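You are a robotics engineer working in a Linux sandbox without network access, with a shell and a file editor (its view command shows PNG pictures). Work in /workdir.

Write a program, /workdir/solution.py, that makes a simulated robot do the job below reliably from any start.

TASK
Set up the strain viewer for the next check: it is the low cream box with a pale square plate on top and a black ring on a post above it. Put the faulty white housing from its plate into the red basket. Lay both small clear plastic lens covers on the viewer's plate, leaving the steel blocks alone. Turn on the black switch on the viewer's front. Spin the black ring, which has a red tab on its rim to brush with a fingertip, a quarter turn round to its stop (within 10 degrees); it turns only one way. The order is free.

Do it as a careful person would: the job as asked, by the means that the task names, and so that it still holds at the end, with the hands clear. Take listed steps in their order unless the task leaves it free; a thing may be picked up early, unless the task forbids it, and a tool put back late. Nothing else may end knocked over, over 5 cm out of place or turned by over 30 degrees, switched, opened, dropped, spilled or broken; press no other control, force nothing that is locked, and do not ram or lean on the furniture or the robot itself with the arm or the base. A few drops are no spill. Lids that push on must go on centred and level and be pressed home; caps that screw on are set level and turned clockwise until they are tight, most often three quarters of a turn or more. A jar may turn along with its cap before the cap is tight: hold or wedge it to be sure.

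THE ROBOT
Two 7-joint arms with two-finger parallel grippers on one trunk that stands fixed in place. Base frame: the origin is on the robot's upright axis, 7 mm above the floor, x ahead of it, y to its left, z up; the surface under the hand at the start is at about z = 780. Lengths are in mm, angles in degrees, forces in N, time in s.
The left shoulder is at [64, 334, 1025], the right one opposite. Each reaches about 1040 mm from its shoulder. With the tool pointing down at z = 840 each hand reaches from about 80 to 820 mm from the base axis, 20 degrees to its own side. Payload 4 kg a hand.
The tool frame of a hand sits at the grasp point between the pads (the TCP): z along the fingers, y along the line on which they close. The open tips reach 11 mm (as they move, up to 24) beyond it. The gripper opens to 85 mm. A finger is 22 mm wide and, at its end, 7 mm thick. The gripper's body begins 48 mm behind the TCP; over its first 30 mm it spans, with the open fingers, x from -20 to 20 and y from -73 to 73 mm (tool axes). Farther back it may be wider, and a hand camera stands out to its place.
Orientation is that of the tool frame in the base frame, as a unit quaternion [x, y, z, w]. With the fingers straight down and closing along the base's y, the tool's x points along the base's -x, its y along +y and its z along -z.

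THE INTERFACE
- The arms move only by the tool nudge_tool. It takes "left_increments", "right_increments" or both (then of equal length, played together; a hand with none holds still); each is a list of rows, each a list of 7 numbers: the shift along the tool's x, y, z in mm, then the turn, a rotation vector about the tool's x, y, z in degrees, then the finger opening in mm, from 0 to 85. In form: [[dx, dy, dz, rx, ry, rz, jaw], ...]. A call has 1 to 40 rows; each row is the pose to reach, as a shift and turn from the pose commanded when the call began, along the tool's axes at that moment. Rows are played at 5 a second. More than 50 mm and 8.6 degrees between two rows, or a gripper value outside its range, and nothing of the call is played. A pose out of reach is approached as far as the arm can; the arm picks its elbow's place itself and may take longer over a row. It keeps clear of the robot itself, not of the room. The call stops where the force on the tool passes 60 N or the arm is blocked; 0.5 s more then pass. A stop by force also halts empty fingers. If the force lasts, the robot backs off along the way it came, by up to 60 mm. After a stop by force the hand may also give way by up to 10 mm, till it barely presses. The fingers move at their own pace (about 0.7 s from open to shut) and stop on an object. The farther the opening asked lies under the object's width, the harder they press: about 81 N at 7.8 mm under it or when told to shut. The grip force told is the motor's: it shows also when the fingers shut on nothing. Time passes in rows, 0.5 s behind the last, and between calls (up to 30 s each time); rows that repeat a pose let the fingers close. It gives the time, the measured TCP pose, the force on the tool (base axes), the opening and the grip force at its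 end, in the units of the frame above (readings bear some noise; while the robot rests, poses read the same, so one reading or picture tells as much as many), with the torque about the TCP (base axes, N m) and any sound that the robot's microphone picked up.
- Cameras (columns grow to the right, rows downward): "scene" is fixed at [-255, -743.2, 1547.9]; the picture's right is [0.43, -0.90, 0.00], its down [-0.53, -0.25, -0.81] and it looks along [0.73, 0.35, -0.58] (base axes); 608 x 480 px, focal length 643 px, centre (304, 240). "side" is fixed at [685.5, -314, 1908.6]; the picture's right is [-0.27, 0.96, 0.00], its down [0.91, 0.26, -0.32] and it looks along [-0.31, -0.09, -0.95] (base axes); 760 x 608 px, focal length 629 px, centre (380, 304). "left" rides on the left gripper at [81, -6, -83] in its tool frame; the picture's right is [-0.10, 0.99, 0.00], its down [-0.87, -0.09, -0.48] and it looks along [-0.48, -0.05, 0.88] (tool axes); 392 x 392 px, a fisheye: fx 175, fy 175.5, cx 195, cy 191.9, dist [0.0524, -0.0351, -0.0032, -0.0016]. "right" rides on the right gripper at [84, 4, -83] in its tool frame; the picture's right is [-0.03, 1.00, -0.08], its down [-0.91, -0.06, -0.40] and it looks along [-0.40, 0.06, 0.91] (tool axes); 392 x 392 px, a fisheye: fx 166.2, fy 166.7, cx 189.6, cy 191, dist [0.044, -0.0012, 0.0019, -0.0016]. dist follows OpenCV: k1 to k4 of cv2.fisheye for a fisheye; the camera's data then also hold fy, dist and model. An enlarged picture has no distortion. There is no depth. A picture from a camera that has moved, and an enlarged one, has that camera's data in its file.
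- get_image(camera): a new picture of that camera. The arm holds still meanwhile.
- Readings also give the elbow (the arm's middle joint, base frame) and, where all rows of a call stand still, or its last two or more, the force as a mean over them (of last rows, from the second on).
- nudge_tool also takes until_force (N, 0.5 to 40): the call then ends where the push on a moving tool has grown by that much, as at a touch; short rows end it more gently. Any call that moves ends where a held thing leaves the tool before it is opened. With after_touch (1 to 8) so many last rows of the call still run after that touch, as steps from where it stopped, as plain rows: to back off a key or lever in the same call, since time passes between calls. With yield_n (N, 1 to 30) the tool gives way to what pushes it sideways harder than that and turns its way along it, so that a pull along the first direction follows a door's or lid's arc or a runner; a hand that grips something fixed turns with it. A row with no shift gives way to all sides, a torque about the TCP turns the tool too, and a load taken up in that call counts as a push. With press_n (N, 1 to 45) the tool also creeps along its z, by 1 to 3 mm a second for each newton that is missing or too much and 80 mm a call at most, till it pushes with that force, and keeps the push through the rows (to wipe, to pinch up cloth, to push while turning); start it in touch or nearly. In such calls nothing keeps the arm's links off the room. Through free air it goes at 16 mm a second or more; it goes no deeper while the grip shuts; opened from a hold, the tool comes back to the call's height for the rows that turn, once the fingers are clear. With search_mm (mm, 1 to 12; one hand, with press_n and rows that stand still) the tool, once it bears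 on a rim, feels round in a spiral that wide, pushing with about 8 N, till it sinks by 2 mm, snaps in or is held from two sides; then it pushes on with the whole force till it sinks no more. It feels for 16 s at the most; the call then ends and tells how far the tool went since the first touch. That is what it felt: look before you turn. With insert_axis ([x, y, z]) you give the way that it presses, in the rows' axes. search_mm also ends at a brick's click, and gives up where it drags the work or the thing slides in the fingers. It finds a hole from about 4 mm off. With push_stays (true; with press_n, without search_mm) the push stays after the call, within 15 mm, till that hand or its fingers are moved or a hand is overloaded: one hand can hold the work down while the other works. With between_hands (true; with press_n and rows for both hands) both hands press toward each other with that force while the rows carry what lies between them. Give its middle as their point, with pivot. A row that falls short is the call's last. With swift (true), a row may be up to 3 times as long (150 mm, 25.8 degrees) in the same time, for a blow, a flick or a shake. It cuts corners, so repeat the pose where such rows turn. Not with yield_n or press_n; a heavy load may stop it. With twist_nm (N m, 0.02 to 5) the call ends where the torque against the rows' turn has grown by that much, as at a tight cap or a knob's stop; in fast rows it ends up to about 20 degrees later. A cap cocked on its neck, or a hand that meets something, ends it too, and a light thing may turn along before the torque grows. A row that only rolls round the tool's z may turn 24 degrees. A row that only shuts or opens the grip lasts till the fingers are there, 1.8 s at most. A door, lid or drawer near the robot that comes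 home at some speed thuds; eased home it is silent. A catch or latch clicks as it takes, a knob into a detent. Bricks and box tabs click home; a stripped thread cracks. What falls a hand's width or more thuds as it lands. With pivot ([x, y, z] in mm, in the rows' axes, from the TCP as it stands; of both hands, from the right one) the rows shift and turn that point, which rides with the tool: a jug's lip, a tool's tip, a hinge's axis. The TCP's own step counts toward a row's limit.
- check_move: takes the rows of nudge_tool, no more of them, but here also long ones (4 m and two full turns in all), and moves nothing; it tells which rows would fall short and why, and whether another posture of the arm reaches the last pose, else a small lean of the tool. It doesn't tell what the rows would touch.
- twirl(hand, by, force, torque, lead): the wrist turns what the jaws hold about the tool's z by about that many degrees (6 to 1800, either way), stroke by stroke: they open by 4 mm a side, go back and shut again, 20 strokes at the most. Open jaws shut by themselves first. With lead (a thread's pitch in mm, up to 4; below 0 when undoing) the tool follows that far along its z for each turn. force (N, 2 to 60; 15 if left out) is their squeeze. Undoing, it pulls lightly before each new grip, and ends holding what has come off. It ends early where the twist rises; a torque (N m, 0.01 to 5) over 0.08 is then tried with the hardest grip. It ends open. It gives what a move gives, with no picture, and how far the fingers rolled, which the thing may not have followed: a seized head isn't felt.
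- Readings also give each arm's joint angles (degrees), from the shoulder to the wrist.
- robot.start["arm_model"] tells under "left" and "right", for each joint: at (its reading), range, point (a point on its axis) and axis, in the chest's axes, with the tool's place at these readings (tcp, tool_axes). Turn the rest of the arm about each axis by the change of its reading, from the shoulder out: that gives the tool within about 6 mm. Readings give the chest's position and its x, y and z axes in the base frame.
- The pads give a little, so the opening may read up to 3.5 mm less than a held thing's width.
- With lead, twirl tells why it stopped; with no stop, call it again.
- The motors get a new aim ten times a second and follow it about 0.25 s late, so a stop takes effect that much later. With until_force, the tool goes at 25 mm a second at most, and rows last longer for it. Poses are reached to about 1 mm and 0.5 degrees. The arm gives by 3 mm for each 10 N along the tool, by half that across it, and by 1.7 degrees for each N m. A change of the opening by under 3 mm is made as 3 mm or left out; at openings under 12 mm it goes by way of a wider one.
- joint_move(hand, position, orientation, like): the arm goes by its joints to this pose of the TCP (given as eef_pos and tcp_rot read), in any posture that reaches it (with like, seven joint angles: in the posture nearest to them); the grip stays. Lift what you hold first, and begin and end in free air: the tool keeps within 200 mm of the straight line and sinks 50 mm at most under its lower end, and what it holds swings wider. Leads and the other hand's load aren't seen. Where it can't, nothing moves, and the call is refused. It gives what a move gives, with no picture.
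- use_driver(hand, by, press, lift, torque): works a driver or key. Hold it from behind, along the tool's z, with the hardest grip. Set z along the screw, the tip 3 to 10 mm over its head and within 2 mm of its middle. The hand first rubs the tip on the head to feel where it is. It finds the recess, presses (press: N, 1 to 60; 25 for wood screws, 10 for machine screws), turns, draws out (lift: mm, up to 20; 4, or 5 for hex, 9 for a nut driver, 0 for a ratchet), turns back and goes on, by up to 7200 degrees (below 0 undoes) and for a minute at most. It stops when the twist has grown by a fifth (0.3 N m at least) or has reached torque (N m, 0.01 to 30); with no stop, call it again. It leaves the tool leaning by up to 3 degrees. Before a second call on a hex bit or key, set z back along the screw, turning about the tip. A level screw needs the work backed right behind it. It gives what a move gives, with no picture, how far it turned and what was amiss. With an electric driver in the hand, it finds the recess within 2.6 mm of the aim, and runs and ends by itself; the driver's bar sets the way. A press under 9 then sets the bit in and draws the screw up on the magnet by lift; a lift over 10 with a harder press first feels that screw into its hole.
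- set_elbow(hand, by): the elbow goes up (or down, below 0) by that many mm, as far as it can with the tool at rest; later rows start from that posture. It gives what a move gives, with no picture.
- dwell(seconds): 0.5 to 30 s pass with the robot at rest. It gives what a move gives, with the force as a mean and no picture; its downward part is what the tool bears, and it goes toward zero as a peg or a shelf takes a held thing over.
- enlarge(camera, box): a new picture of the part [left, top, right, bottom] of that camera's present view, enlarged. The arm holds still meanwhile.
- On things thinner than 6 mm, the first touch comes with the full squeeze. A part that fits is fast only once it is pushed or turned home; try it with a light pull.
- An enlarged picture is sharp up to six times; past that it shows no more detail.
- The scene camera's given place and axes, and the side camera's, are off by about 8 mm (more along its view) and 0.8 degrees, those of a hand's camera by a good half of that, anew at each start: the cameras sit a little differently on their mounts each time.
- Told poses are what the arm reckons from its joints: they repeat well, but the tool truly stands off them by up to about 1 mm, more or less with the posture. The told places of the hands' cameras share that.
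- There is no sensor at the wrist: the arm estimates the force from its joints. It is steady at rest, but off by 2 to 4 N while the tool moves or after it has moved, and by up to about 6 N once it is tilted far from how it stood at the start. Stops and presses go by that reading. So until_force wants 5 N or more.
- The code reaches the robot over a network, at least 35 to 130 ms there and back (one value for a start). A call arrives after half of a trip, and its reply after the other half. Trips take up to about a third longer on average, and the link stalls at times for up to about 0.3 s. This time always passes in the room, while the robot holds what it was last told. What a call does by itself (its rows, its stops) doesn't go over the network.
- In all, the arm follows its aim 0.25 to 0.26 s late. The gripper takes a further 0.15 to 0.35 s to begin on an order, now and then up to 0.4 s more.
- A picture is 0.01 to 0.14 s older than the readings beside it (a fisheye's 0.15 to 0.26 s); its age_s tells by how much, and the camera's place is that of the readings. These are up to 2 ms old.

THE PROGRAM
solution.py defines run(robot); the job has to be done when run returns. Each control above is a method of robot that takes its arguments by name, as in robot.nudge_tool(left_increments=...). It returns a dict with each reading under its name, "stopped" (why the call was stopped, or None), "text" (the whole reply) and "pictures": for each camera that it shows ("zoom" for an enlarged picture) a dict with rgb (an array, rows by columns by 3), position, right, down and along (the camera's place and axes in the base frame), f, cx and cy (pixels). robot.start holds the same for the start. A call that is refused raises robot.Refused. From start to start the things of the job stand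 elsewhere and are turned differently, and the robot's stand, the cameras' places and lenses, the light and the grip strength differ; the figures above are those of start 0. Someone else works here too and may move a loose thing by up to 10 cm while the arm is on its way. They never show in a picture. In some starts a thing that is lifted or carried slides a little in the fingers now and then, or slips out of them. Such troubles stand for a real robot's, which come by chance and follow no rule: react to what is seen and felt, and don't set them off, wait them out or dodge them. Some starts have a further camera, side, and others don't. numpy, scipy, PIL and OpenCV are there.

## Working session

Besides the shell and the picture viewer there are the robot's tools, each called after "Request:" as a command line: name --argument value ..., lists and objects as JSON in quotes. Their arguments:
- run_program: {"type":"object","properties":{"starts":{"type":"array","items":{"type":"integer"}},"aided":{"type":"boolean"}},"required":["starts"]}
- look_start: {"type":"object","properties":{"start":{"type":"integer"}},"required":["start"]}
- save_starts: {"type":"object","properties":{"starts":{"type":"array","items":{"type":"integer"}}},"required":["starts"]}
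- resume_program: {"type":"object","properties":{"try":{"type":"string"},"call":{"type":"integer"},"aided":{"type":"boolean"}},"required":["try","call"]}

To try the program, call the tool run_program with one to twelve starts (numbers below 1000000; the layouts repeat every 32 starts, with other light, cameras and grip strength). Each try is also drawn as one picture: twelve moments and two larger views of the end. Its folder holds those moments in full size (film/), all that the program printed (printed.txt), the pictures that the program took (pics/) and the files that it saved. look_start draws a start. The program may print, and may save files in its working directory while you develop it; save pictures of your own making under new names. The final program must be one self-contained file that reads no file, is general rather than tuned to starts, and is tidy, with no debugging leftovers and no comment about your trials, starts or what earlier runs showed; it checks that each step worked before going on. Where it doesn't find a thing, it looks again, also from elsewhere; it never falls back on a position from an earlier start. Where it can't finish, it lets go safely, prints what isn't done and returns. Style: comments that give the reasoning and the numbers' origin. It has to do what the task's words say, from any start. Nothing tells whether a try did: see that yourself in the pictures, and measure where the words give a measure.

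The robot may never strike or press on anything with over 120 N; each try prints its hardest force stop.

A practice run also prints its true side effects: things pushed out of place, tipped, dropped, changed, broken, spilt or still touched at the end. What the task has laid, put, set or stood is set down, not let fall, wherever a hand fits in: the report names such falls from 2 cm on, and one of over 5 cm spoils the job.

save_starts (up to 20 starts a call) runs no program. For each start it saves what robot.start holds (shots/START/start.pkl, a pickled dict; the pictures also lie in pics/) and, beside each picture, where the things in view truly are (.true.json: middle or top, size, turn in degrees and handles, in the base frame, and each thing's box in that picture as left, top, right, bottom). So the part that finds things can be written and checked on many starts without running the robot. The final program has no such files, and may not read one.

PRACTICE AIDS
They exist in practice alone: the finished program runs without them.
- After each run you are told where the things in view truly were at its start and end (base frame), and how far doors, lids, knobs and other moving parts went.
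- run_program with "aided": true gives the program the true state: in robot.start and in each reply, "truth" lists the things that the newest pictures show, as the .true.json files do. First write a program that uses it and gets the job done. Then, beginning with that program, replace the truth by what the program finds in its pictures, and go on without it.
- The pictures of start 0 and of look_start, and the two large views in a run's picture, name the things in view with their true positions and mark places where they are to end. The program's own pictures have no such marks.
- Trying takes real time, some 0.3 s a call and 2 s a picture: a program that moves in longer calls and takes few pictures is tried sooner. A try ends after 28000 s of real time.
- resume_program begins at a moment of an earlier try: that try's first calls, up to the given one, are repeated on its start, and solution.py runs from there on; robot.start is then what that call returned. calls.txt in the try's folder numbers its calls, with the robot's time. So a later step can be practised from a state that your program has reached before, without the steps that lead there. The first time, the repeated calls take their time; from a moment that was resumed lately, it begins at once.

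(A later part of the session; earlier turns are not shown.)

```bash
cd /workdir/dev; grep -v -E "measure_v" /workdir/runs/029_start213/trace.txt | sed -n 9,32p | cut -c1-170; tail -4 /workdir/runs/029_start228/trace.txt | cut -c1-150; sed -n 1,98p src/50_strokes.py; grep -h " like " /workdir/runs/02[89]_*/trace.txt
```

```text
44 #68 find_near True lens at [-220.5 -233.8    0. ] yaw 52 sh 0 [0.52] cpu 0
44 #68 find_anywhere True lens at [-220.5 -233.8    0. ] yaw 52 sh 0 27 tiles [0.52, 0.5, 0.35, 0.21] cpu 22
44 #69 confirm True bask at [-77.8 347.4  -0.1] yaw 169 sh 0 [0.45] cpu 0
44 #70 confirm True hous at [27.2 19.8 91.9] yaw 221 sh 1 [0.56] cpu 0
86 #73 find_near True hous at [26.8 19.4 92. ] yaw 222 sh 1 [0.46, 0.5] cpu 2
86 #73 plan_transfer 11.3 tilt 30 w 51  cpu 5
95 #73 set_jaw 78.0 78.3  cpu 0
104 #74 confirm True hous at [26.9 19.5 92.1] yaw 222 sh 1 [0.54] cpu 0
109 #74 stroke 0.5  cpu 0
112 #74 set_jaw 46.8 56.4  cpu 0
136 #75 confirm True bask at [-77.4 347.5  -1.2] yaw 169 sh 0 [0.31] cpu 0
139 #75   ! nudge_tool stopped in row 10 (right hand): the force on the tool changed by as much as was asked; the F [2.1, -2.8, 3.1] w 55.9 dq 0 []
139 #75 stroke 4.6  cpu 0
141 #75 set_jaw 78.0 78.0  cpu 0
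144 #75 set_jaw 85.0 85.3  cpu 0
148 #77 find_near True hous at [-78.7 345.8   4.2] yaw 81 sh 1 [0.44, 0.57] cpu 2
148 #78 confirm True lens at [273.1  -3.    0.1] yaw 128 sh 0 [0.69] cpu 0
154 #80 find_near True lens at [273.3  -3.1   0.2] yaw 128 sh 0 [0.79] cpu 0
154 #80 plan_transfer 6.5 tilt 37 w 38  cpu 5
162 #80 set_jaw 53.0 53.2  cpu 0
171 #81 confirm True lens at [273.2  -3.1   0.4] yaw 128 sh 0 [0.74] cpu 0
176 #81 stroke 0.5  cpu 0
178 #81 set_jaw 33.5 36.5  cpu 0
193 #81   ! nudge_tool stopped in row 10 (right hand): the force on the tool changed by as much as was asked; the F [-0.4, 2.8, 3.6] w 36.5 dq 0 []
80 #40 confirm True hous at [29.8 50.5 91.8] yaw 14 sh 0 [0.57] cpu 0
86 #40 stroke 1.0  cpu 0
88 #40 set_jaw 45.5 49.9  cpu 0
111 #41 set_jaw 65.0 65.3  cpu 0
# ----------------------------------------------------------------------------------------------
# Strokes: the tool's ways to take, set down, turn and look.
# ----------------------------------------------------------------------------------------------

TIP_LIFT = 2.5    # the pads' lowest corner over the surface: the cameras find heights to about 1 mm

# take, put: the tool's pose in the thing's level frame as it lies now, and as it is to lie.
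# laid: its shape then. load: spheres round it in the tool's frame.
Grip = namedtuple("Grip", "take put laid width opening load cost")


def leaning(lean, tilt):
    """The direction from the tips to the wrist: tilt degrees from the upright, toward the heading lean."""
    return np.sin(np.radians(tilt)) * heading(lean) + np.cos(np.radians(tilt)) * EZ


def grips(thing, play):
    """Grips across a flat thing, opened play mm wider than it. The fingers close level and tilt about the line on which they
    close, because the ring hangs over the plate and an upright hand doesn't fit under it.
    Where reach or the post forbid a square grip, the fingers may stand skew to the sides; the thing
    then either turns square as they close or is held by the pads' edges."""
    kind, scale = thing.kind, thing.place.scale
    laid, sides, skews, lifted_from = thing.shape, kind.sides, (0, -10, 10, -20, 20), lambda side: np.eye(4)
    if kind is COVER and thing.on_edge:
        # It is taken by its ends, and the hand rocks over by a quarter turn on the way, which lays it flat.
        laid, sides, skews = kind.shapes[0], (90, -90), (0,)

        def lifted_from(side):
            return pose(spin(EX, side), scale * laid.size[[0, 2, 1]] * [0, side / 180, 0.5])

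    size, hold = scale * laid.size, scale * kind.hold_at * EX
    radius = size[2] / 2
    xs, ys = (np.linspace(-1, 1, n) * max(half - radius, 0) for half, n in zip(size[:2] / 2 + 1, (4, 2)))
    spheres = np.array([(x, y, radius) for x in xs for y in ys])
    for side, skew, tilt, flip, raised in itertools.product(sides, skews, kind.tilts, (1, -1), (0, 4)):
        width, length = size[[1, 0]] if side % 180 == 0 else size[[0, 1]]
        if raised and tilt < 45:      # a higher grip only serves to keep a low hand off the surface
            continue
        tool = tool_pose(flip * heading(side + skew + 90), -leaning(side + skew, tilt), np.zeros(3))
        pad = apply(tool, [(x, 0, tip_reach(width) - back) for x in np.linspace(-PAD_HALF, PAD_HALF, 8)
                           for back in range(0, 38, 3)])
        lift = max(TIP_LIFT + raised, size[2] - 28) - pad[:, 2].min()     # the pad, 38 mm long, spans its top edge
        # The part of the pad that lies on the thing's side is centred on the place to hold.
        contact = pad[pad[:, 2] + lift < size[2]].mean(0)
        tool = shifted(tool, hold + [-contact[0], -contact[1], lift])
        centres = np.vstack([(spheres - hold) @ spin(EZ, turn).T + hold for turn in {0, skew}])
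        load = np.column_stack([apply(np.linalg.inv(tool), centres), np.full(len(centres), radius)])
        span = width * np.cos(np.radians(skew)) + length * abs(np.sin(np.radians(skew)))
        cost = (tilt / 60) ** 2 + (skew / 11) ** 2 + raised / 2.5 + 0.5 * (width > length)
        yield Grip(lifted_from(side) @ tool, tool, laid, width, min(span + play, WIDE_OPEN), load, cost)


def landings(end, cost, shares=(1,)):
    """Strokes that end at this tool pose: in from the wrist's side along one of several slopes (the
    flat, long ones pass under the ring), and the last few mm straight down. shares: of the slopes' lengths."""
    x, y, z = -end[:3, 2]
    lean, tilt = np.degrees([np.arctan2(y, x), np.arccos(z)])
    slopes = ((0, 70, 14), (min(tilt, 50), 60, 12), (68, 80, 6), (80, 140, 5))
    for (slope, length, drop), share in itertools.product(slopes, shares):
        poses = [shifted(end, drop * EZ + t * length * leaning(lean, slope)) for t in np.linspace(share, 0, 5)]
        yield Stroke([*poses, end], cost + share * length / 200 + 3 / drop)


# The shut fingers are 13 mm thick at the tip, and 27 mm from 6 mm behind it.
FINGERTIP = np.array([(sx * x, sy * y, tip_reach(0) - back) for sx in (-1, 1) for sy in (-1, 1)
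                      for x, y, first in ((PAD_HALF, 6.5, 0), (7.5, 13.5, 6)) for back in range(first, 40, 2)])


def fingertip_at(point, ahead, z, roll, floor, top):
    """The tool pose in which the shut fingers, along z, just touch an upright face at point from
    behind. They reach down to floor; the face ends at top. At a roll of 0 or 180 degrees their
    broad edge is in front."""
    tool = tool_pose(spin(z, roll) @ unit(ahead - z * (ahead @ z)), z, np.zeros(3))
    outline = apply(tool, FINGERTIP)
    lift = floor - outline[:, 2].min()
    outline = outline[outline[:, 2] + lift < top]
    reach, across = outline @ ahead, np.cross(EZ, ahead)
    middle = (outline[reach > reach.max() - 2] @ across).mean()
    return shifted(tool, (point - reach.max() * ahead - middle * across) * [1, 1, 0] + lift * EZ)


def finger_directions(step, rolls):
    """Directions and rolls for a pushing finger, with a cost that favours the upright and the square."""
    leans = [(0, 0)] + list(itertools.product(range(0, 360, step), (15, 28, 38, 46, 53)))
    return [(-leaning(lean, tilt), roll + flip, (tilt / 35) ** 2 + abs(roll) / 60 + 2 * (roll % 90 > 0))
            for lean, tilt in leans for roll in rolls for flip in (0, 180)]


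def push_strokes(thing, side, skew, distance):
    """Slide a thing toward side (degrees, in its own frame) with the shut fingers. They may go skew to
    the face that they bear on, but always along a line through its middle, so that it doesn't spin away."""
    kind, place = thing.kind, thing.place
    size, ahead, way = place.scale * thing.shape.size, heading(place.yaw + side), heading(place.yaw + side + skew)
    middle, (half, half_across) = place.to_base(kind.hold_at * EX), size[[0, 1] if side % 180 == 0 else [1, 0]] / 2
    if half * abs(np.tan(np.radians(skew))) > half_across:
        return
    # A face is given by how far ahead of the foot's middle it lies, and how low the fingers may go there.
    outside, inside = (-half, TIP_LIFT + 1), (half - WALL, RIB_TOP + 1)
```

```bash
cd /workdir/dev && wc -l src/*.py && cat src/00_head.py src/10_base.py src/20_arm.py
```

```text
     9 src/00_head.py
    93 src/10_base.py
   152 src/20_arm.py
    73 src/30_shapes.py
   110 src/35_looks.py
   205 src/40_plan.py
   127 src/45_scene.py
   179 src/50_strokes.py
    95 src/55_body.py
   176 src/60_camera.py
   180 src/65_match.py
   149 src/70_eyes.py
   495 src/80_job.py
  2043 total
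"""Set up the strain viewer: the faulty housing goes into the red basket, both lens covers are laid on
the plate, the ring is brushed round to its stop and the switch is turned on.

The fixed camera finds the viewer roughly. The nearer arm's camera then measures it from several
sides, which also calibrates the cameras; the loose things are found by matching their outlines.
Every move is planned against a block model of the workplace, every approach stops at a touch,
and every step ends with a look at whether it has worked.
"""

import itertools
from collections import namedtuple
from functools import cached_property, partial

import cv2
import numpy as np
from scipy.ndimage import binary_fill_holes, gaussian_filter1d
from scipy.sparse.csgraph import dijkstra
from scipy.spatial import ConvexHull
from scipy.spatial.transform import Rotation

# ----------------------------------------------------------------------------------------------
# Geometry helpers. Lengths are in mm; a pose is a 4 x 4 matrix in the base frame.
# ----------------------------------------------------------------------------------------------

EX, EY, EZ = np.eye(3)


def unit(v):
    v = np.asarray(v, float)
    return v / (np.linalg.norm(v, axis=-1, keepdims=True) + 1e-12)


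def spin(axis, degrees):
    return Rotation.from_rotvec(unit(axis) * np.radians(degrees)).as_matrix()


def heading(degrees):
    return np.array([np.cos(np.radians(degrees)), np.sin(np.radians(degrees)), 0.0])


def pose(axes, origin):
    out = np.zeros(np.shape(axes)[:-2] + (4, 4))
    out[..., :3, :3], out[..., :3, 3], out[..., 3, 3] = axes, origin, 1.0
    return out


def tool_pose(y, z, origin):
    """The tool with its fingers along z, closing along y."""
    return pose(np.column_stack([np.cross(y, z), y, z]), origin)


def told_pose(picture):
    return pose(np.column_stack([picture[k] for k in ("right", "down", "along")]), picture["position"])


def shifted(frame, by):
    return pose(frame[:3, :3], frame[:3, 3] + by)


def apply(frame, points):
    return np.asarray(points, float) @ frame[:3, :3].T + frame[:3, 3]


def corners(low, high):
    return np.array(list(itertools.product(*zip(low, high))), float)


def degrees_apart(a, b):
    """The angle between two poses' axes."""
    return np.degrees(np.arccos(np.clip(((a[:3, :3] * b[:3, :3]).sum() - 1) / 2, -1, 1)))


class Place(namedtuple("Place", "x y z yaw scale pitch roll", defaults=(0.0, 0.0))):
    """Where a thing is: the middle of its foot, its turn (degrees) and its size against the model."""

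    @property
    def foot(self):
        return np.array(self[:3])

    @property
    def axes(self):
        return Rotation.from_euler("ZYX", [self.yaw, self.pitch, self.roll], degrees=True).as_matrix()

    @property
    def level(self):
        """Its pose, without any pitch and roll."""
        return pose(spin(EZ, self.yaw), self.foot)

    def moved(self, by):
        return Place(*(self.foot + by), *self[3:])

    def to_base(self, points):
        return self.scale * np.asarray(points, float) @ self.axes.T + self.foot

    def to_model(self, points):
        return (np.asarray(points, float) - self.foot) @ self.axes / self.scale


class Trouble(Exception):
    """A step didn't work; the message says why."""


# ----------------------------------------------------------------------------------------------
# The arm: kinematics from robot.start["arm_model"], and its outline as spheres.
# ----------------------------------------------------------------------------------------------

PAD_HALF = 11.0       # half of a finger's 22 mm
WIDE_OPEN = 85.0
# The whole hand and wrist in a few generous spheres: rows of x, y, z, radius in the tool frame.
HAND_BULK = np.array([(0, 0, -15, 65), (0, 0, -70, 75), (40, 0, -130, 80), (0, 0, -220, 50), (0, 0, -300, 65)], float)


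def tip_reach(opening):
    """How far the tips stand beyond the TCP. The fingers swing on 57 mm links, which gives the
    stated 11 mm when open and 24 mm when shut."""
    return np.sqrt(57.15 ** 2 - (opening / 2 - 5.5) ** 2) - 32.5


def finger_spheres(opening):
    """The pads and their backing, true to size."""
    tip, y = tip_reach(opening), opening / 2
    one = [(x, y + 3.5, tip - back, 3.5) for x in (-8, 8) for back in (3, 12, 22, 33)]
    one += [(0, y + 3.5, tip - 3, 3.5)] + [(0, y + 7, tip - back, 7) for back in (11, 22, 33)]
    return np.vstack([one, np.array(one) * [1, -1, 1, 1]])


def body_spheres(opening, camera):
    """The rest of the hand, read off pictures of it and made about 2 mm too large."""
    tip, y = tip_reach(opening), opening / 2
    outer, crank = np.array([y + 25, tip - 51]), np.array([56 + opening / 12, -63 - opening / 3.6])
    side = [(x, y + 7.5, tip - 46, 9) for x in (-8, 8)]                                   # knuckles
    side += [(x, *(outer + t * (crank - outer)), 10) for x in (-6, 6) for t in (0, 0.5, 1)]  # outer links
    side += [(0, y / 2 + 10, tip / 2 - 63, 20), (0, 22, -82, 22)]                         # palm
    side += [(*(26 * heading(a))[:2], -113, 15) for a in (22, 67, 113, 158)]              # the body's rim
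    side += [(-46, 14, z, 11) for z in (-90, -112)]                 # box on the side away from the camera
    side += [(x, y, -151, 16) for x, y in ((42, 35), (62, 35), (62, 12))]    # white module behind the camera
    middle = [(0, 0, z, 40) for z in range(-130, -221, -18)] + [(-40, 0, -101, 16), (55, 0, -115, 12)]
    cube = apply(camera, list(itertools.product((-7, 7), (-7, 7), (-23, -9))))     # 26 mm, behind the lens
    return np.vstack([side, np.array(side) * [1, -1, 1, 1], middle, np.column_stack([cube, np.full(8, 9.5)])])


class Arm:
    """Joint angles are in radians here; every method works on many postures at once."""

    def __init__(self, hand, start):
        model = start["arm_model"][hand]
        chest = pose(np.transpose(start["chest axes"]), start["chest position"])
        self.hand = hand
        self.at = np.radians(model["at"])
        self.low, self.high = np.radians(model["range"]).T
        self.points = apply(chest, model["point"])
        self.axes = unit(np.array(model["axis"]) @ chest[:3, :3].T)
        tool_axes = Rotation.from_matrix(np.transpose(model["tool_axes"])).as_matrix()
        self.tool = chest @ pose(tool_axes, model["tcp"])
        # With all joints at zero the arm stands straight up and its axes lie along z and y in turn.
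        tool, points, axes = (a[0] for a in self.forward(np.zeros(7)))
        self.signs = np.sign(axes[:, 1] + axes[:, 2])
        self.zero_axes = tool[:3, :3]
        self.shoulder = np.array([*points[0, :2], points[1, 2]])
        self.upper, self.fore, self.wrist = np.diff([*points[1::2, 2], tool[2, 3]])
        self.camera = np.linalg.inv(self.read_pose(start)) @ told_pose(start["pictures"][hand])

    def read_pose(self, reading):
        axes = Rotation.from_quat(reading[self.hand + "_tcp_rot"]).as_matrix()
        return pose(axes, reading[self.hand + "_eef_pos"])

    def read_joints(self, reading):
        return np.radians(reading[self.hand + "_joint angles"])

    def forward(self, q):
        """The tool's pose, and each joint's point and axis."""
        q = np.atleast_2d(q) - self.at
        points, axes = np.empty((2, len(q), 7, 3))
        turned, shift = np.tile(np.eye(3), (len(q), 1, 1)), np.zeros((len(q), 3))
        for i in range(7):
            points[:, i], axes[:, i] = turned @ self.points[i] + shift, turned @ self.axes[i]
            k, angle = np.cross(np.eye(3), self.axes[i]), q[:, i, None, None]
            turned = turned @ (np.eye(3) + np.sin(angle) * k + (1 - np.cos(angle)) * (k @ k))
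            shift = points[:, i] - turned @ self.points[i]
        return pose(turned, shift) @ self.tool, points, axes

    def follow(self, q, goals, rounds=4):
        """The postures that reach the goals with the least joint motion, and whether they do.
        Turns are weighed by the hand's length, 300 mm."""
        for round_ in range(rounds + 1):
            tool, points, axes = self.forward(q)
            turn = np.cross(tool[:, :3, :3], goals[:, :3, :3], axis=1).sum(2) / 2
            error = np.hstack([goals[:, :3, 3] - tool[:, :3, 3], 300 * turn])
            if round_ == rounds:
                return q, np.linalg.norm(error, axis=1) < 2.0
            effect = np.concatenate([np.cross(axes, tool[:, None, :3, 3] - points), 300 * axes], axis=2)
            normal = effect.transpose(0, 2, 1) @ effect + 25 * np.eye(6)
            q = q + np.clip((effect @ np.linalg.solve(normal, error[..., None]))[..., 0], -0.5, 0.5)

    def slack(self, q):
        """Degrees left to the nearest joint limit."""
        return np.degrees(np.minimum(q - self.low, self.high - q).min(-1))

    def wrist_offset(self, goals):
        return goals[..., :3, 3] - self.wrist * goals[..., :3, 2] - self.shoulder

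    def may_reach(self, goals):
        """The elbow's limit of 145 degrees keeps the wrist some 245 mm from the shoulder."""
        distance = np.linalg.norm(self.wrist_offset(goals), axis=-1)
        return (distance > 250) & (distance < self.upper + self.fore - 3)

    def postures(self, goals):
        """All ways to reach each goal: the elbow swung round in steps, the shoulder and the wrist
        flipped or not. The closed form leaves out the links' small offsets; follow() adds them."""
        swings = np.radians(np.arange(-90, 91, 22.5))
        index = np.repeat(np.arange(len(goals)), len(swings))
        swing = np.tile(swings, len(goals))[:, None]
        offset = self.wrist_offset(goals[index])
        distance, way = np.linalg.norm(offset, axis=1, keepdims=True), unit(offset)
        along = (distance ** 2 + self.upper ** 2 - self.fore ** 2) / (2 * distance)
        up = unit(EZ - way * way[:, 2:])
        out = np.cos(swing) * up + np.sin(swing) * np.cross(way, up)
        elbow = way * along + out * np.sqrt(np.maximum(self.upper ** 2 - along ** 2, 1))
        upper, fore = unit(elbow), unit(offset - elbow)
        hinge = unit(np.cross(upper, fore)) * self.signs[3]
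        bend = np.arccos(np.clip((upper * fore).sum(1), -1, 1)) * self.signs[3]

        def ball_joint(m):
            angles = np.column_stack([np.arctan2(m[:, 1, 2], m[:, 0, 2]), np.arccos(np.clip(m[:, 2, 2], -1, 1)),
                                      np.arctan2(m[:, 2, 1], -m[:, 2, 0])])
            return angles, angles * [1, -1, 1] + [np.pi, 0, np.pi]

        shoulders = ball_joint(np.stack([np.cross(hinge, upper), hinge, upper], axis=2))
        to_fore = np.stack([np.cross(hinge, fore), hinge, fore], axis=1)
        wrists = ball_joint(to_fore @ goals[index, :3, :3] @ self.zero_axes.T)
        q = np.vstack([np.column_stack([s, bend, w]) for s in shoulders for w in wrists]) * self.signs
        q, index = (q + np.pi) % (2 * np.pi) - np.pi, np.tile(index, 4)
        inside = self.slack(q) > 0
        return q[inside], index[inside]

    def link_spheres(self, tool, points, axes):
        """Centres and radii along the upper arm, the forearm and the wrist. The links are 90 mm
        thick, more at the hinges; the radii allow for an elbow that picks its own place."""
        shoulder, elbow, wrist = points[:, 1], points[:, 3], points[:, 5]
        spheres = [(shoulder + t * (elbow - shoulder), 62) for t in (0.2, 0.4, 0.6, 0.8)]
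        spheres += [(elbow + side * axes[:, 3], 70) for side in (-30, 30)]
        spheres += [(elbow + t * (wrist - elbow), 60) for t in (0.22, 0.42, 0.62, 0.82)]
        spheres += [(wrist + side * axes[:, 5], 55) for side in (-25, 25)]
        spheres += [(wrist + ahead * tool[:, :3, 2], radius) for ahead, radius in ((35, 60), (65, 50))]
        return np.stack([s[0] for s in spheres], axis=1), np.array([s[1] for s in spheres], float)

    def outline(self, reading, hand=HAND_BULK):
        """The whole arm as it stands, as rows of x, y, z, radius in the base frame."""
        hand = np.column_stack([apply(self.read_pose(reading), hand[:, :3]), hand[:, 3]])
        centres, radii = self.link_spheres(*self.forward(self.read_joints(reading)))
        column = [(*(self.shoulder - down * EZ), 65) for down in (0, 80, 160, 240)]
        return np.vstack([column, np.column_stack([centres[0], radii]), hand])
```

```bash
cd /workdir/dev && cat src/30_shapes.py src/35_looks.py
```

```text
# ----------------------------------------------------------------------------------------------
# Shapes. They were measured on rectified pictures and are given at the workplace's middle size;
# the whole workplace is up to 8 percent larger or smaller, and that factor is found with the
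# viewer. The viewer's frame: origin on the bench under the plate's middle, x from its front to
# its back, z up.
# ----------------------------------------------------------------------------------------------

BENCH_HEIGHT = 820.0
BENCH = (-260.0, -300.0, 470.0, 780.0)     # the top from its edges to the upstand and the light booth
FOOT_TOP, BOX_TOP, PLATE_TOP = 14.0, 90.0, 92.0
RING_MIDDLE = np.array([-5.0, 0.0, 283.0])
RING_TOP, TAB_TOP, TAB_ORBIT, TAB_RADIUS = 291.0, 325.0, 60.0, 7.2
SWITCH_HUB = np.array([-108.0, 0.0, 52.0])  # where the paddle leaves its collar
PADDLE_THICKNESS = 10.0
LEAD = [(100, -70, 48), (135, -71, 44), (160, -72, 40), (180, -74, 37), (200, -75, 35), (220, -76, 32),
        (240, -78, 30), (303, -80, 29), (360, -78, 41), (415, -74, 60), (470, -70, 78)]     # 6.6 mm thick
BASKET_FLOOR = 4.0
WALL, RIB_TOP = 3.0, 10.0     # the housing's wall thickness, and the height of the rib across its floor

# What the arm keeps off: name, lowest corner, highest corner and the radius of the upright edges.
# The viewer is bolted to the bench, so the other fixtures are given in its frame too.
FIXTURES = [
    ("bench", (-260, -300, -800), (490, 2500, 0), 0),
    ("box", (-100, -100, 0), (100, 100, PLATE_TOP), 0),
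    ("foot", (-120, -120, 0), (160, 120, 17), 0),
    ("post", (115, -10, 0), (135, 10, 300), 10),
    ("post", (65, -12, 275), (135, 12, 290), 0),
    ("ring", (-72, -67, 275), (62, 67, RING_TOP), 67),
    ("switch", (-129, -14, 38), (-100, 14, 66), 0),
    *(("lead", np.minimum(a, b) - 3.3, np.maximum(a, b) + 3.3, 0) for a, b in zip(LEAD, LEAD[1:])),
    ("gauge", (-100, 470, 0), (140, 630, 40), 0),
    ("gauge", (-55, 510, 0), (135, 590, 355), 0),
    ("steel blocks", (340, 440, 0), (450, 660, 35), 0),
    ("light booth", (-20, 780, 0), (470, 1500, 530), 0),
    ("upstand", (465, -305, 0), (600, 2500, 160), 0),
    ("window sill", (470, 200, 0), (600, 2500, 1500), 0),
    ("wall", (545, -2500, -800), (900, 2500, 1500), 0),
    ("second bench", (-2500, -1500, -800), (-470, -470, 10), 0),
    ("second bench", (-2500, -1500, 0), (-520, -560, 700), 0),
]

# The robot's own stand in the base frame, 20 mm too large: beam, mast and head.
STAND = [
    ("stand", (-110, -490, 0), (195, 490, 760), 0),
    ("stand", (-90, -55, 740), (20, 55, 1500), 30),
    ("stand", (-160, -150, 1440), (100, 150, 1800), 30),
]


def tab_position(turn):
    """The tab points to the viewer's front at 0 and goes round anticlockwise, seen from above."""
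    return RING_MIDDLE * [1, 1, 0] - TAB_ORBIT * heading(turn)


def tab_block(turn):
    x, y, _ = tab_position(turn)
    return [("tab", (x - 8, y - 8, RING_TOP), (x + 8, y + 8, TAB_TOP), 8)]


def solid_block(name, size):
    return [(name, size * [-0.5, -0.5, 0], size * [0.5, 0.5, 1], 5)]


def basket_blocks():
    """The walls flare from a floor of 190 x 130 to the rim; each is taken as three steps."""
    blocks = [("basket floor", (-95, -65, 0), (95, 65, BASKET_FLOOR), 0)]
    for low, high, inner, outer in ((0, 20, 0, 12), (20, 40, 5, 17), (40, 61, 10, 23)):
        x0, x1, y0, y1 = 95 + inner, 95 + outer, 65 + inner, 65 + outer
        for a, b in (((x0, -y1), (x1, y1)), ((-x1, -y1), (-x0, y1)), ((-x1, y0), (x1, y1)), ((-x1, -y1), (x1, -y0))):
            blocks.append(("basket", (*a, low), (*b, high), 0))
    return blocks


# ----------------------------------------------------------------------------------------------
# How things look. White and clear parts on a pale bench have no colour to go by under changing
# light, but their edges are sharp; so each thing is a few convex solids whose edges are sought.
# ----------------------------------------------------------------------------------------------

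PALE, DARK, RED = (0, 0), (1, 0), (0, 1)
# The least bend, in degrees, at which an edge inside the outline shows. Black parts show none.
CRISP, ROUND, BLACK = 35, 80, 180


class Shape:
    """solids: pairs of corner points and one of the bends above. marks: pairs of points and their tone."""

    def __init__(self, solids, marks=()):
        self.solids, self.planes, ends, faces, creases = solids, [], [], [], []
        for points, bend in solids:
            hull = ConvexHull(points)
            self.planes.append(np.unique(hull.equations.round(4), axis=0))
            for (face, corner), other in np.ndenumerate(hull.neighbors):
                cos = hull.equations[face, :3] @ hull.equations[other, :3]
                if face < other and cos < 0.9995:
                    ends.append(hull.points[np.delete(hull.simplices[face], corner)])
                    faces.append(hull.equations[[face, other]])
                    creases.append(cos < np.cos(np.radians(bend)))
        self.ends, self.faces, self.creases = np.array(ends), np.array(faces), np.array(creases)
        self.marks = np.array([(*point, *tone) for points, tone in marks for point in points]).reshape(-1, 5)
        self.points = np.vstack([points for points, _ in solids])
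        self.size = np.ptp(self.points, axis=0)

    def hides(self, eye, points):
        """Whether the ray from each point to the eye goes more than 0.2 mm deep through a solid."""
        hidden = np.zeros(len(points), bool)
        for planes in self.planes:
            outside, rate = points @ planes[:, :3].T + planes[:, 3] + 0.2, (eye - points) @ planes[:, :3].T + 1e-9
            crossing = -outside / rate
            hidden |= np.where(rate < 0, crossing, 0).max(1, initial=0) < np.where(rate > 0, crossing, 1).min(1, initial=1)
        return hidden

    def edges(self, eye, count):
        """Up to count points spread over the edges that show from the eye, and the piece of edge at each."""
        facing = self.faces[..., :3] @ eye + self.faces[..., 3] > 0
        first, last = self.ends[(facing.sum(1) == 1) | (facing.all(1) & self.creases)].transpose(1, 0, 2)
        lengths = np.cumsum([0, *np.linalg.norm(last - first, axis=1)])
        at = (np.arange(count) + 0.5) * lengths[-1] / count
        edge = np.searchsorted(lengths, at) - 1
        ways = unit(last - first)[edge]
        points = first[edge] + ways * (at - lengths[edge])[:, None]
        shown = ~self.hides(eye, points)
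        return points[shown], ways[shown] * lengths[-1] / count

    def lying(self, pitch, roll):
        """The same thing on another face, with the middle of its foot at the origin again."""
        axes = Place(0, 0, 0, 0, 1, pitch, roll).axes
        points = self.points @ axes.T
        foot = points.min(0) + np.ptp(points, axis=0) * [0.5, 0.5, 0]
        return Shape([(part @ axes.T - foot, bend) for part, bend in self.solids])


def slab(outline, *heights):
    return np.array([(x, y, z) for x, y in outline for z in heights], float)


def disc(x, y, radius, sides=16):
    return [(x, y) + radius * heading(angle)[:2] for angle in np.arange(sides) * 360 / sides]


def rounded(half_x, half_y, radius):
    return [p for sx in (-1, 1) for sy in (-1, 1) for p in disc(sx * (half_x - radius), sy * (half_y - radius), radius)]


def chamfered(low, high, by):
    return np.vstack([corners(low + inset, high - inset) for inset in by * (1 - np.eye(3))])


TAB = slab(disc(-TAB_ORBIT, 0, TAB_RADIUS), RING_TOP, TAB_TOP)
PADDLE = chamfered((-20, -PADDLE_THICKNESS / 2, -15), (0, PADDLE_THICKNESS / 2, 15), 2)
COLLAR = slab(disc(0, 0, 12.4), 1, 6)[:, [2, 0, 1]]

TAB_SHAPE = Shape([(TAB, ROUND)], [(slab(disc(-TAB_ORBIT, 0, 3, 3), 297, 308, 319), RED)])    # about the ring's axis
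SWITCH_SHAPE = Shape([(PADDLE, BLACK), (COLLAR, BLACK)], [(corners((-14, -1, -9), (-6, 1, 9)), DARK)])    # about its hub
VIEWER_SHAPE = Shape(
    [(corners((-70, -70, BOX_TOP), (70, 70, PLATE_TOP)), CRISP),
     (chamfered((-100, -100, FOOT_TOP), (100, 100, BOX_TOP), 8), CRISP),
     (chamfered((-120, -120, 0), (160, 120, FOOT_TOP), 3), CRISP),
     (slab(disc(125, 0, 9), FOOT_TOP, 299), ROUND),
     (chamfered((65, -12, 275), (135, 12, 290), 3), BLACK),
     (np.vstack([slab(disc(0, 0, 66.8, 12), -4, 4), slab(disc(0, 0, 60, 12), -8, 8)]) + RING_MIDDLE, BLACK),
     *((slab(disc(x, y, 7.5), FOOT_TOP, 19), BLACK) for x in (-104, 144) for y in (-104, 104))],
    [(slab(disc(0, 0, 56, 7), 0) + RING_MIDDLE, DARK), (slab([(85, 0), (98, 0), (111, 0)], 283), DARK),
     (slab(disc(0, 0, 80, 8), BOX_TOP), PALE)])

# The basket is found by its red outline alone: its lattice and rim have too many like edges.
BASKET_SHAPE = Shape(
    [(np.vstack([corners((-93, -64, 0), (93, 64, 0)), corners((-118, -88, 58), (118, 88, 61))]), BLACK)],
    [(slab(itertools.product((-100, -35, 35, 100), (-70, 0, 70)), 58), RED)])

COVER_SHAPE = Shape([(slab(rounded(26.7, 17.8, 6), 0, 12.5), ROUND), (slab(rounded(24, 15, 6), 11.5, 16), ROUND)])

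HOUSING_SHAPE = Shape(     # floor, left wall, right wall, end wall, rib
    [(slab([(-33, -23.5), (-33, 23.5), (18, 23.5), (29.3, 14.7), (33.7, 2), (32.3, -12.5), (24, -23.5)], 0, 3), ROUND),
     (slab([(-33.5, 0), (-33.5, 20), (-10, 20), (2, 17.5), (12, 11), (18, 2), (18, 0)], 21, 24)[:, [0, 2, 1]], ROUND),
     (slab([(-33.5, 0), (-33.5, 20), (0, 20), (10, 17), (19, 11), (24, 3.5), (24, 0)], -24, -21)[:, [0, 2, 1]], ROUND),
     (corners((-33.5, -23.5, 0), (-30.5, 23.5, 19.7)), ROUND),
     (corners((1, -22, 2), (3, 22, 10)), ROUND)])

# These only serve to tell what is hidden.
BASKET_WALLS = Shape([(corners(low, high), ROUND) for name, low, high, _ in basket_blocks() if name == "basket"])
GAUGE_AND_BOOTH = Shape([(corners(low, high), BLACK) for name, low, high, _ in FIXTURES if name in ("gauge", "light booth")])
```

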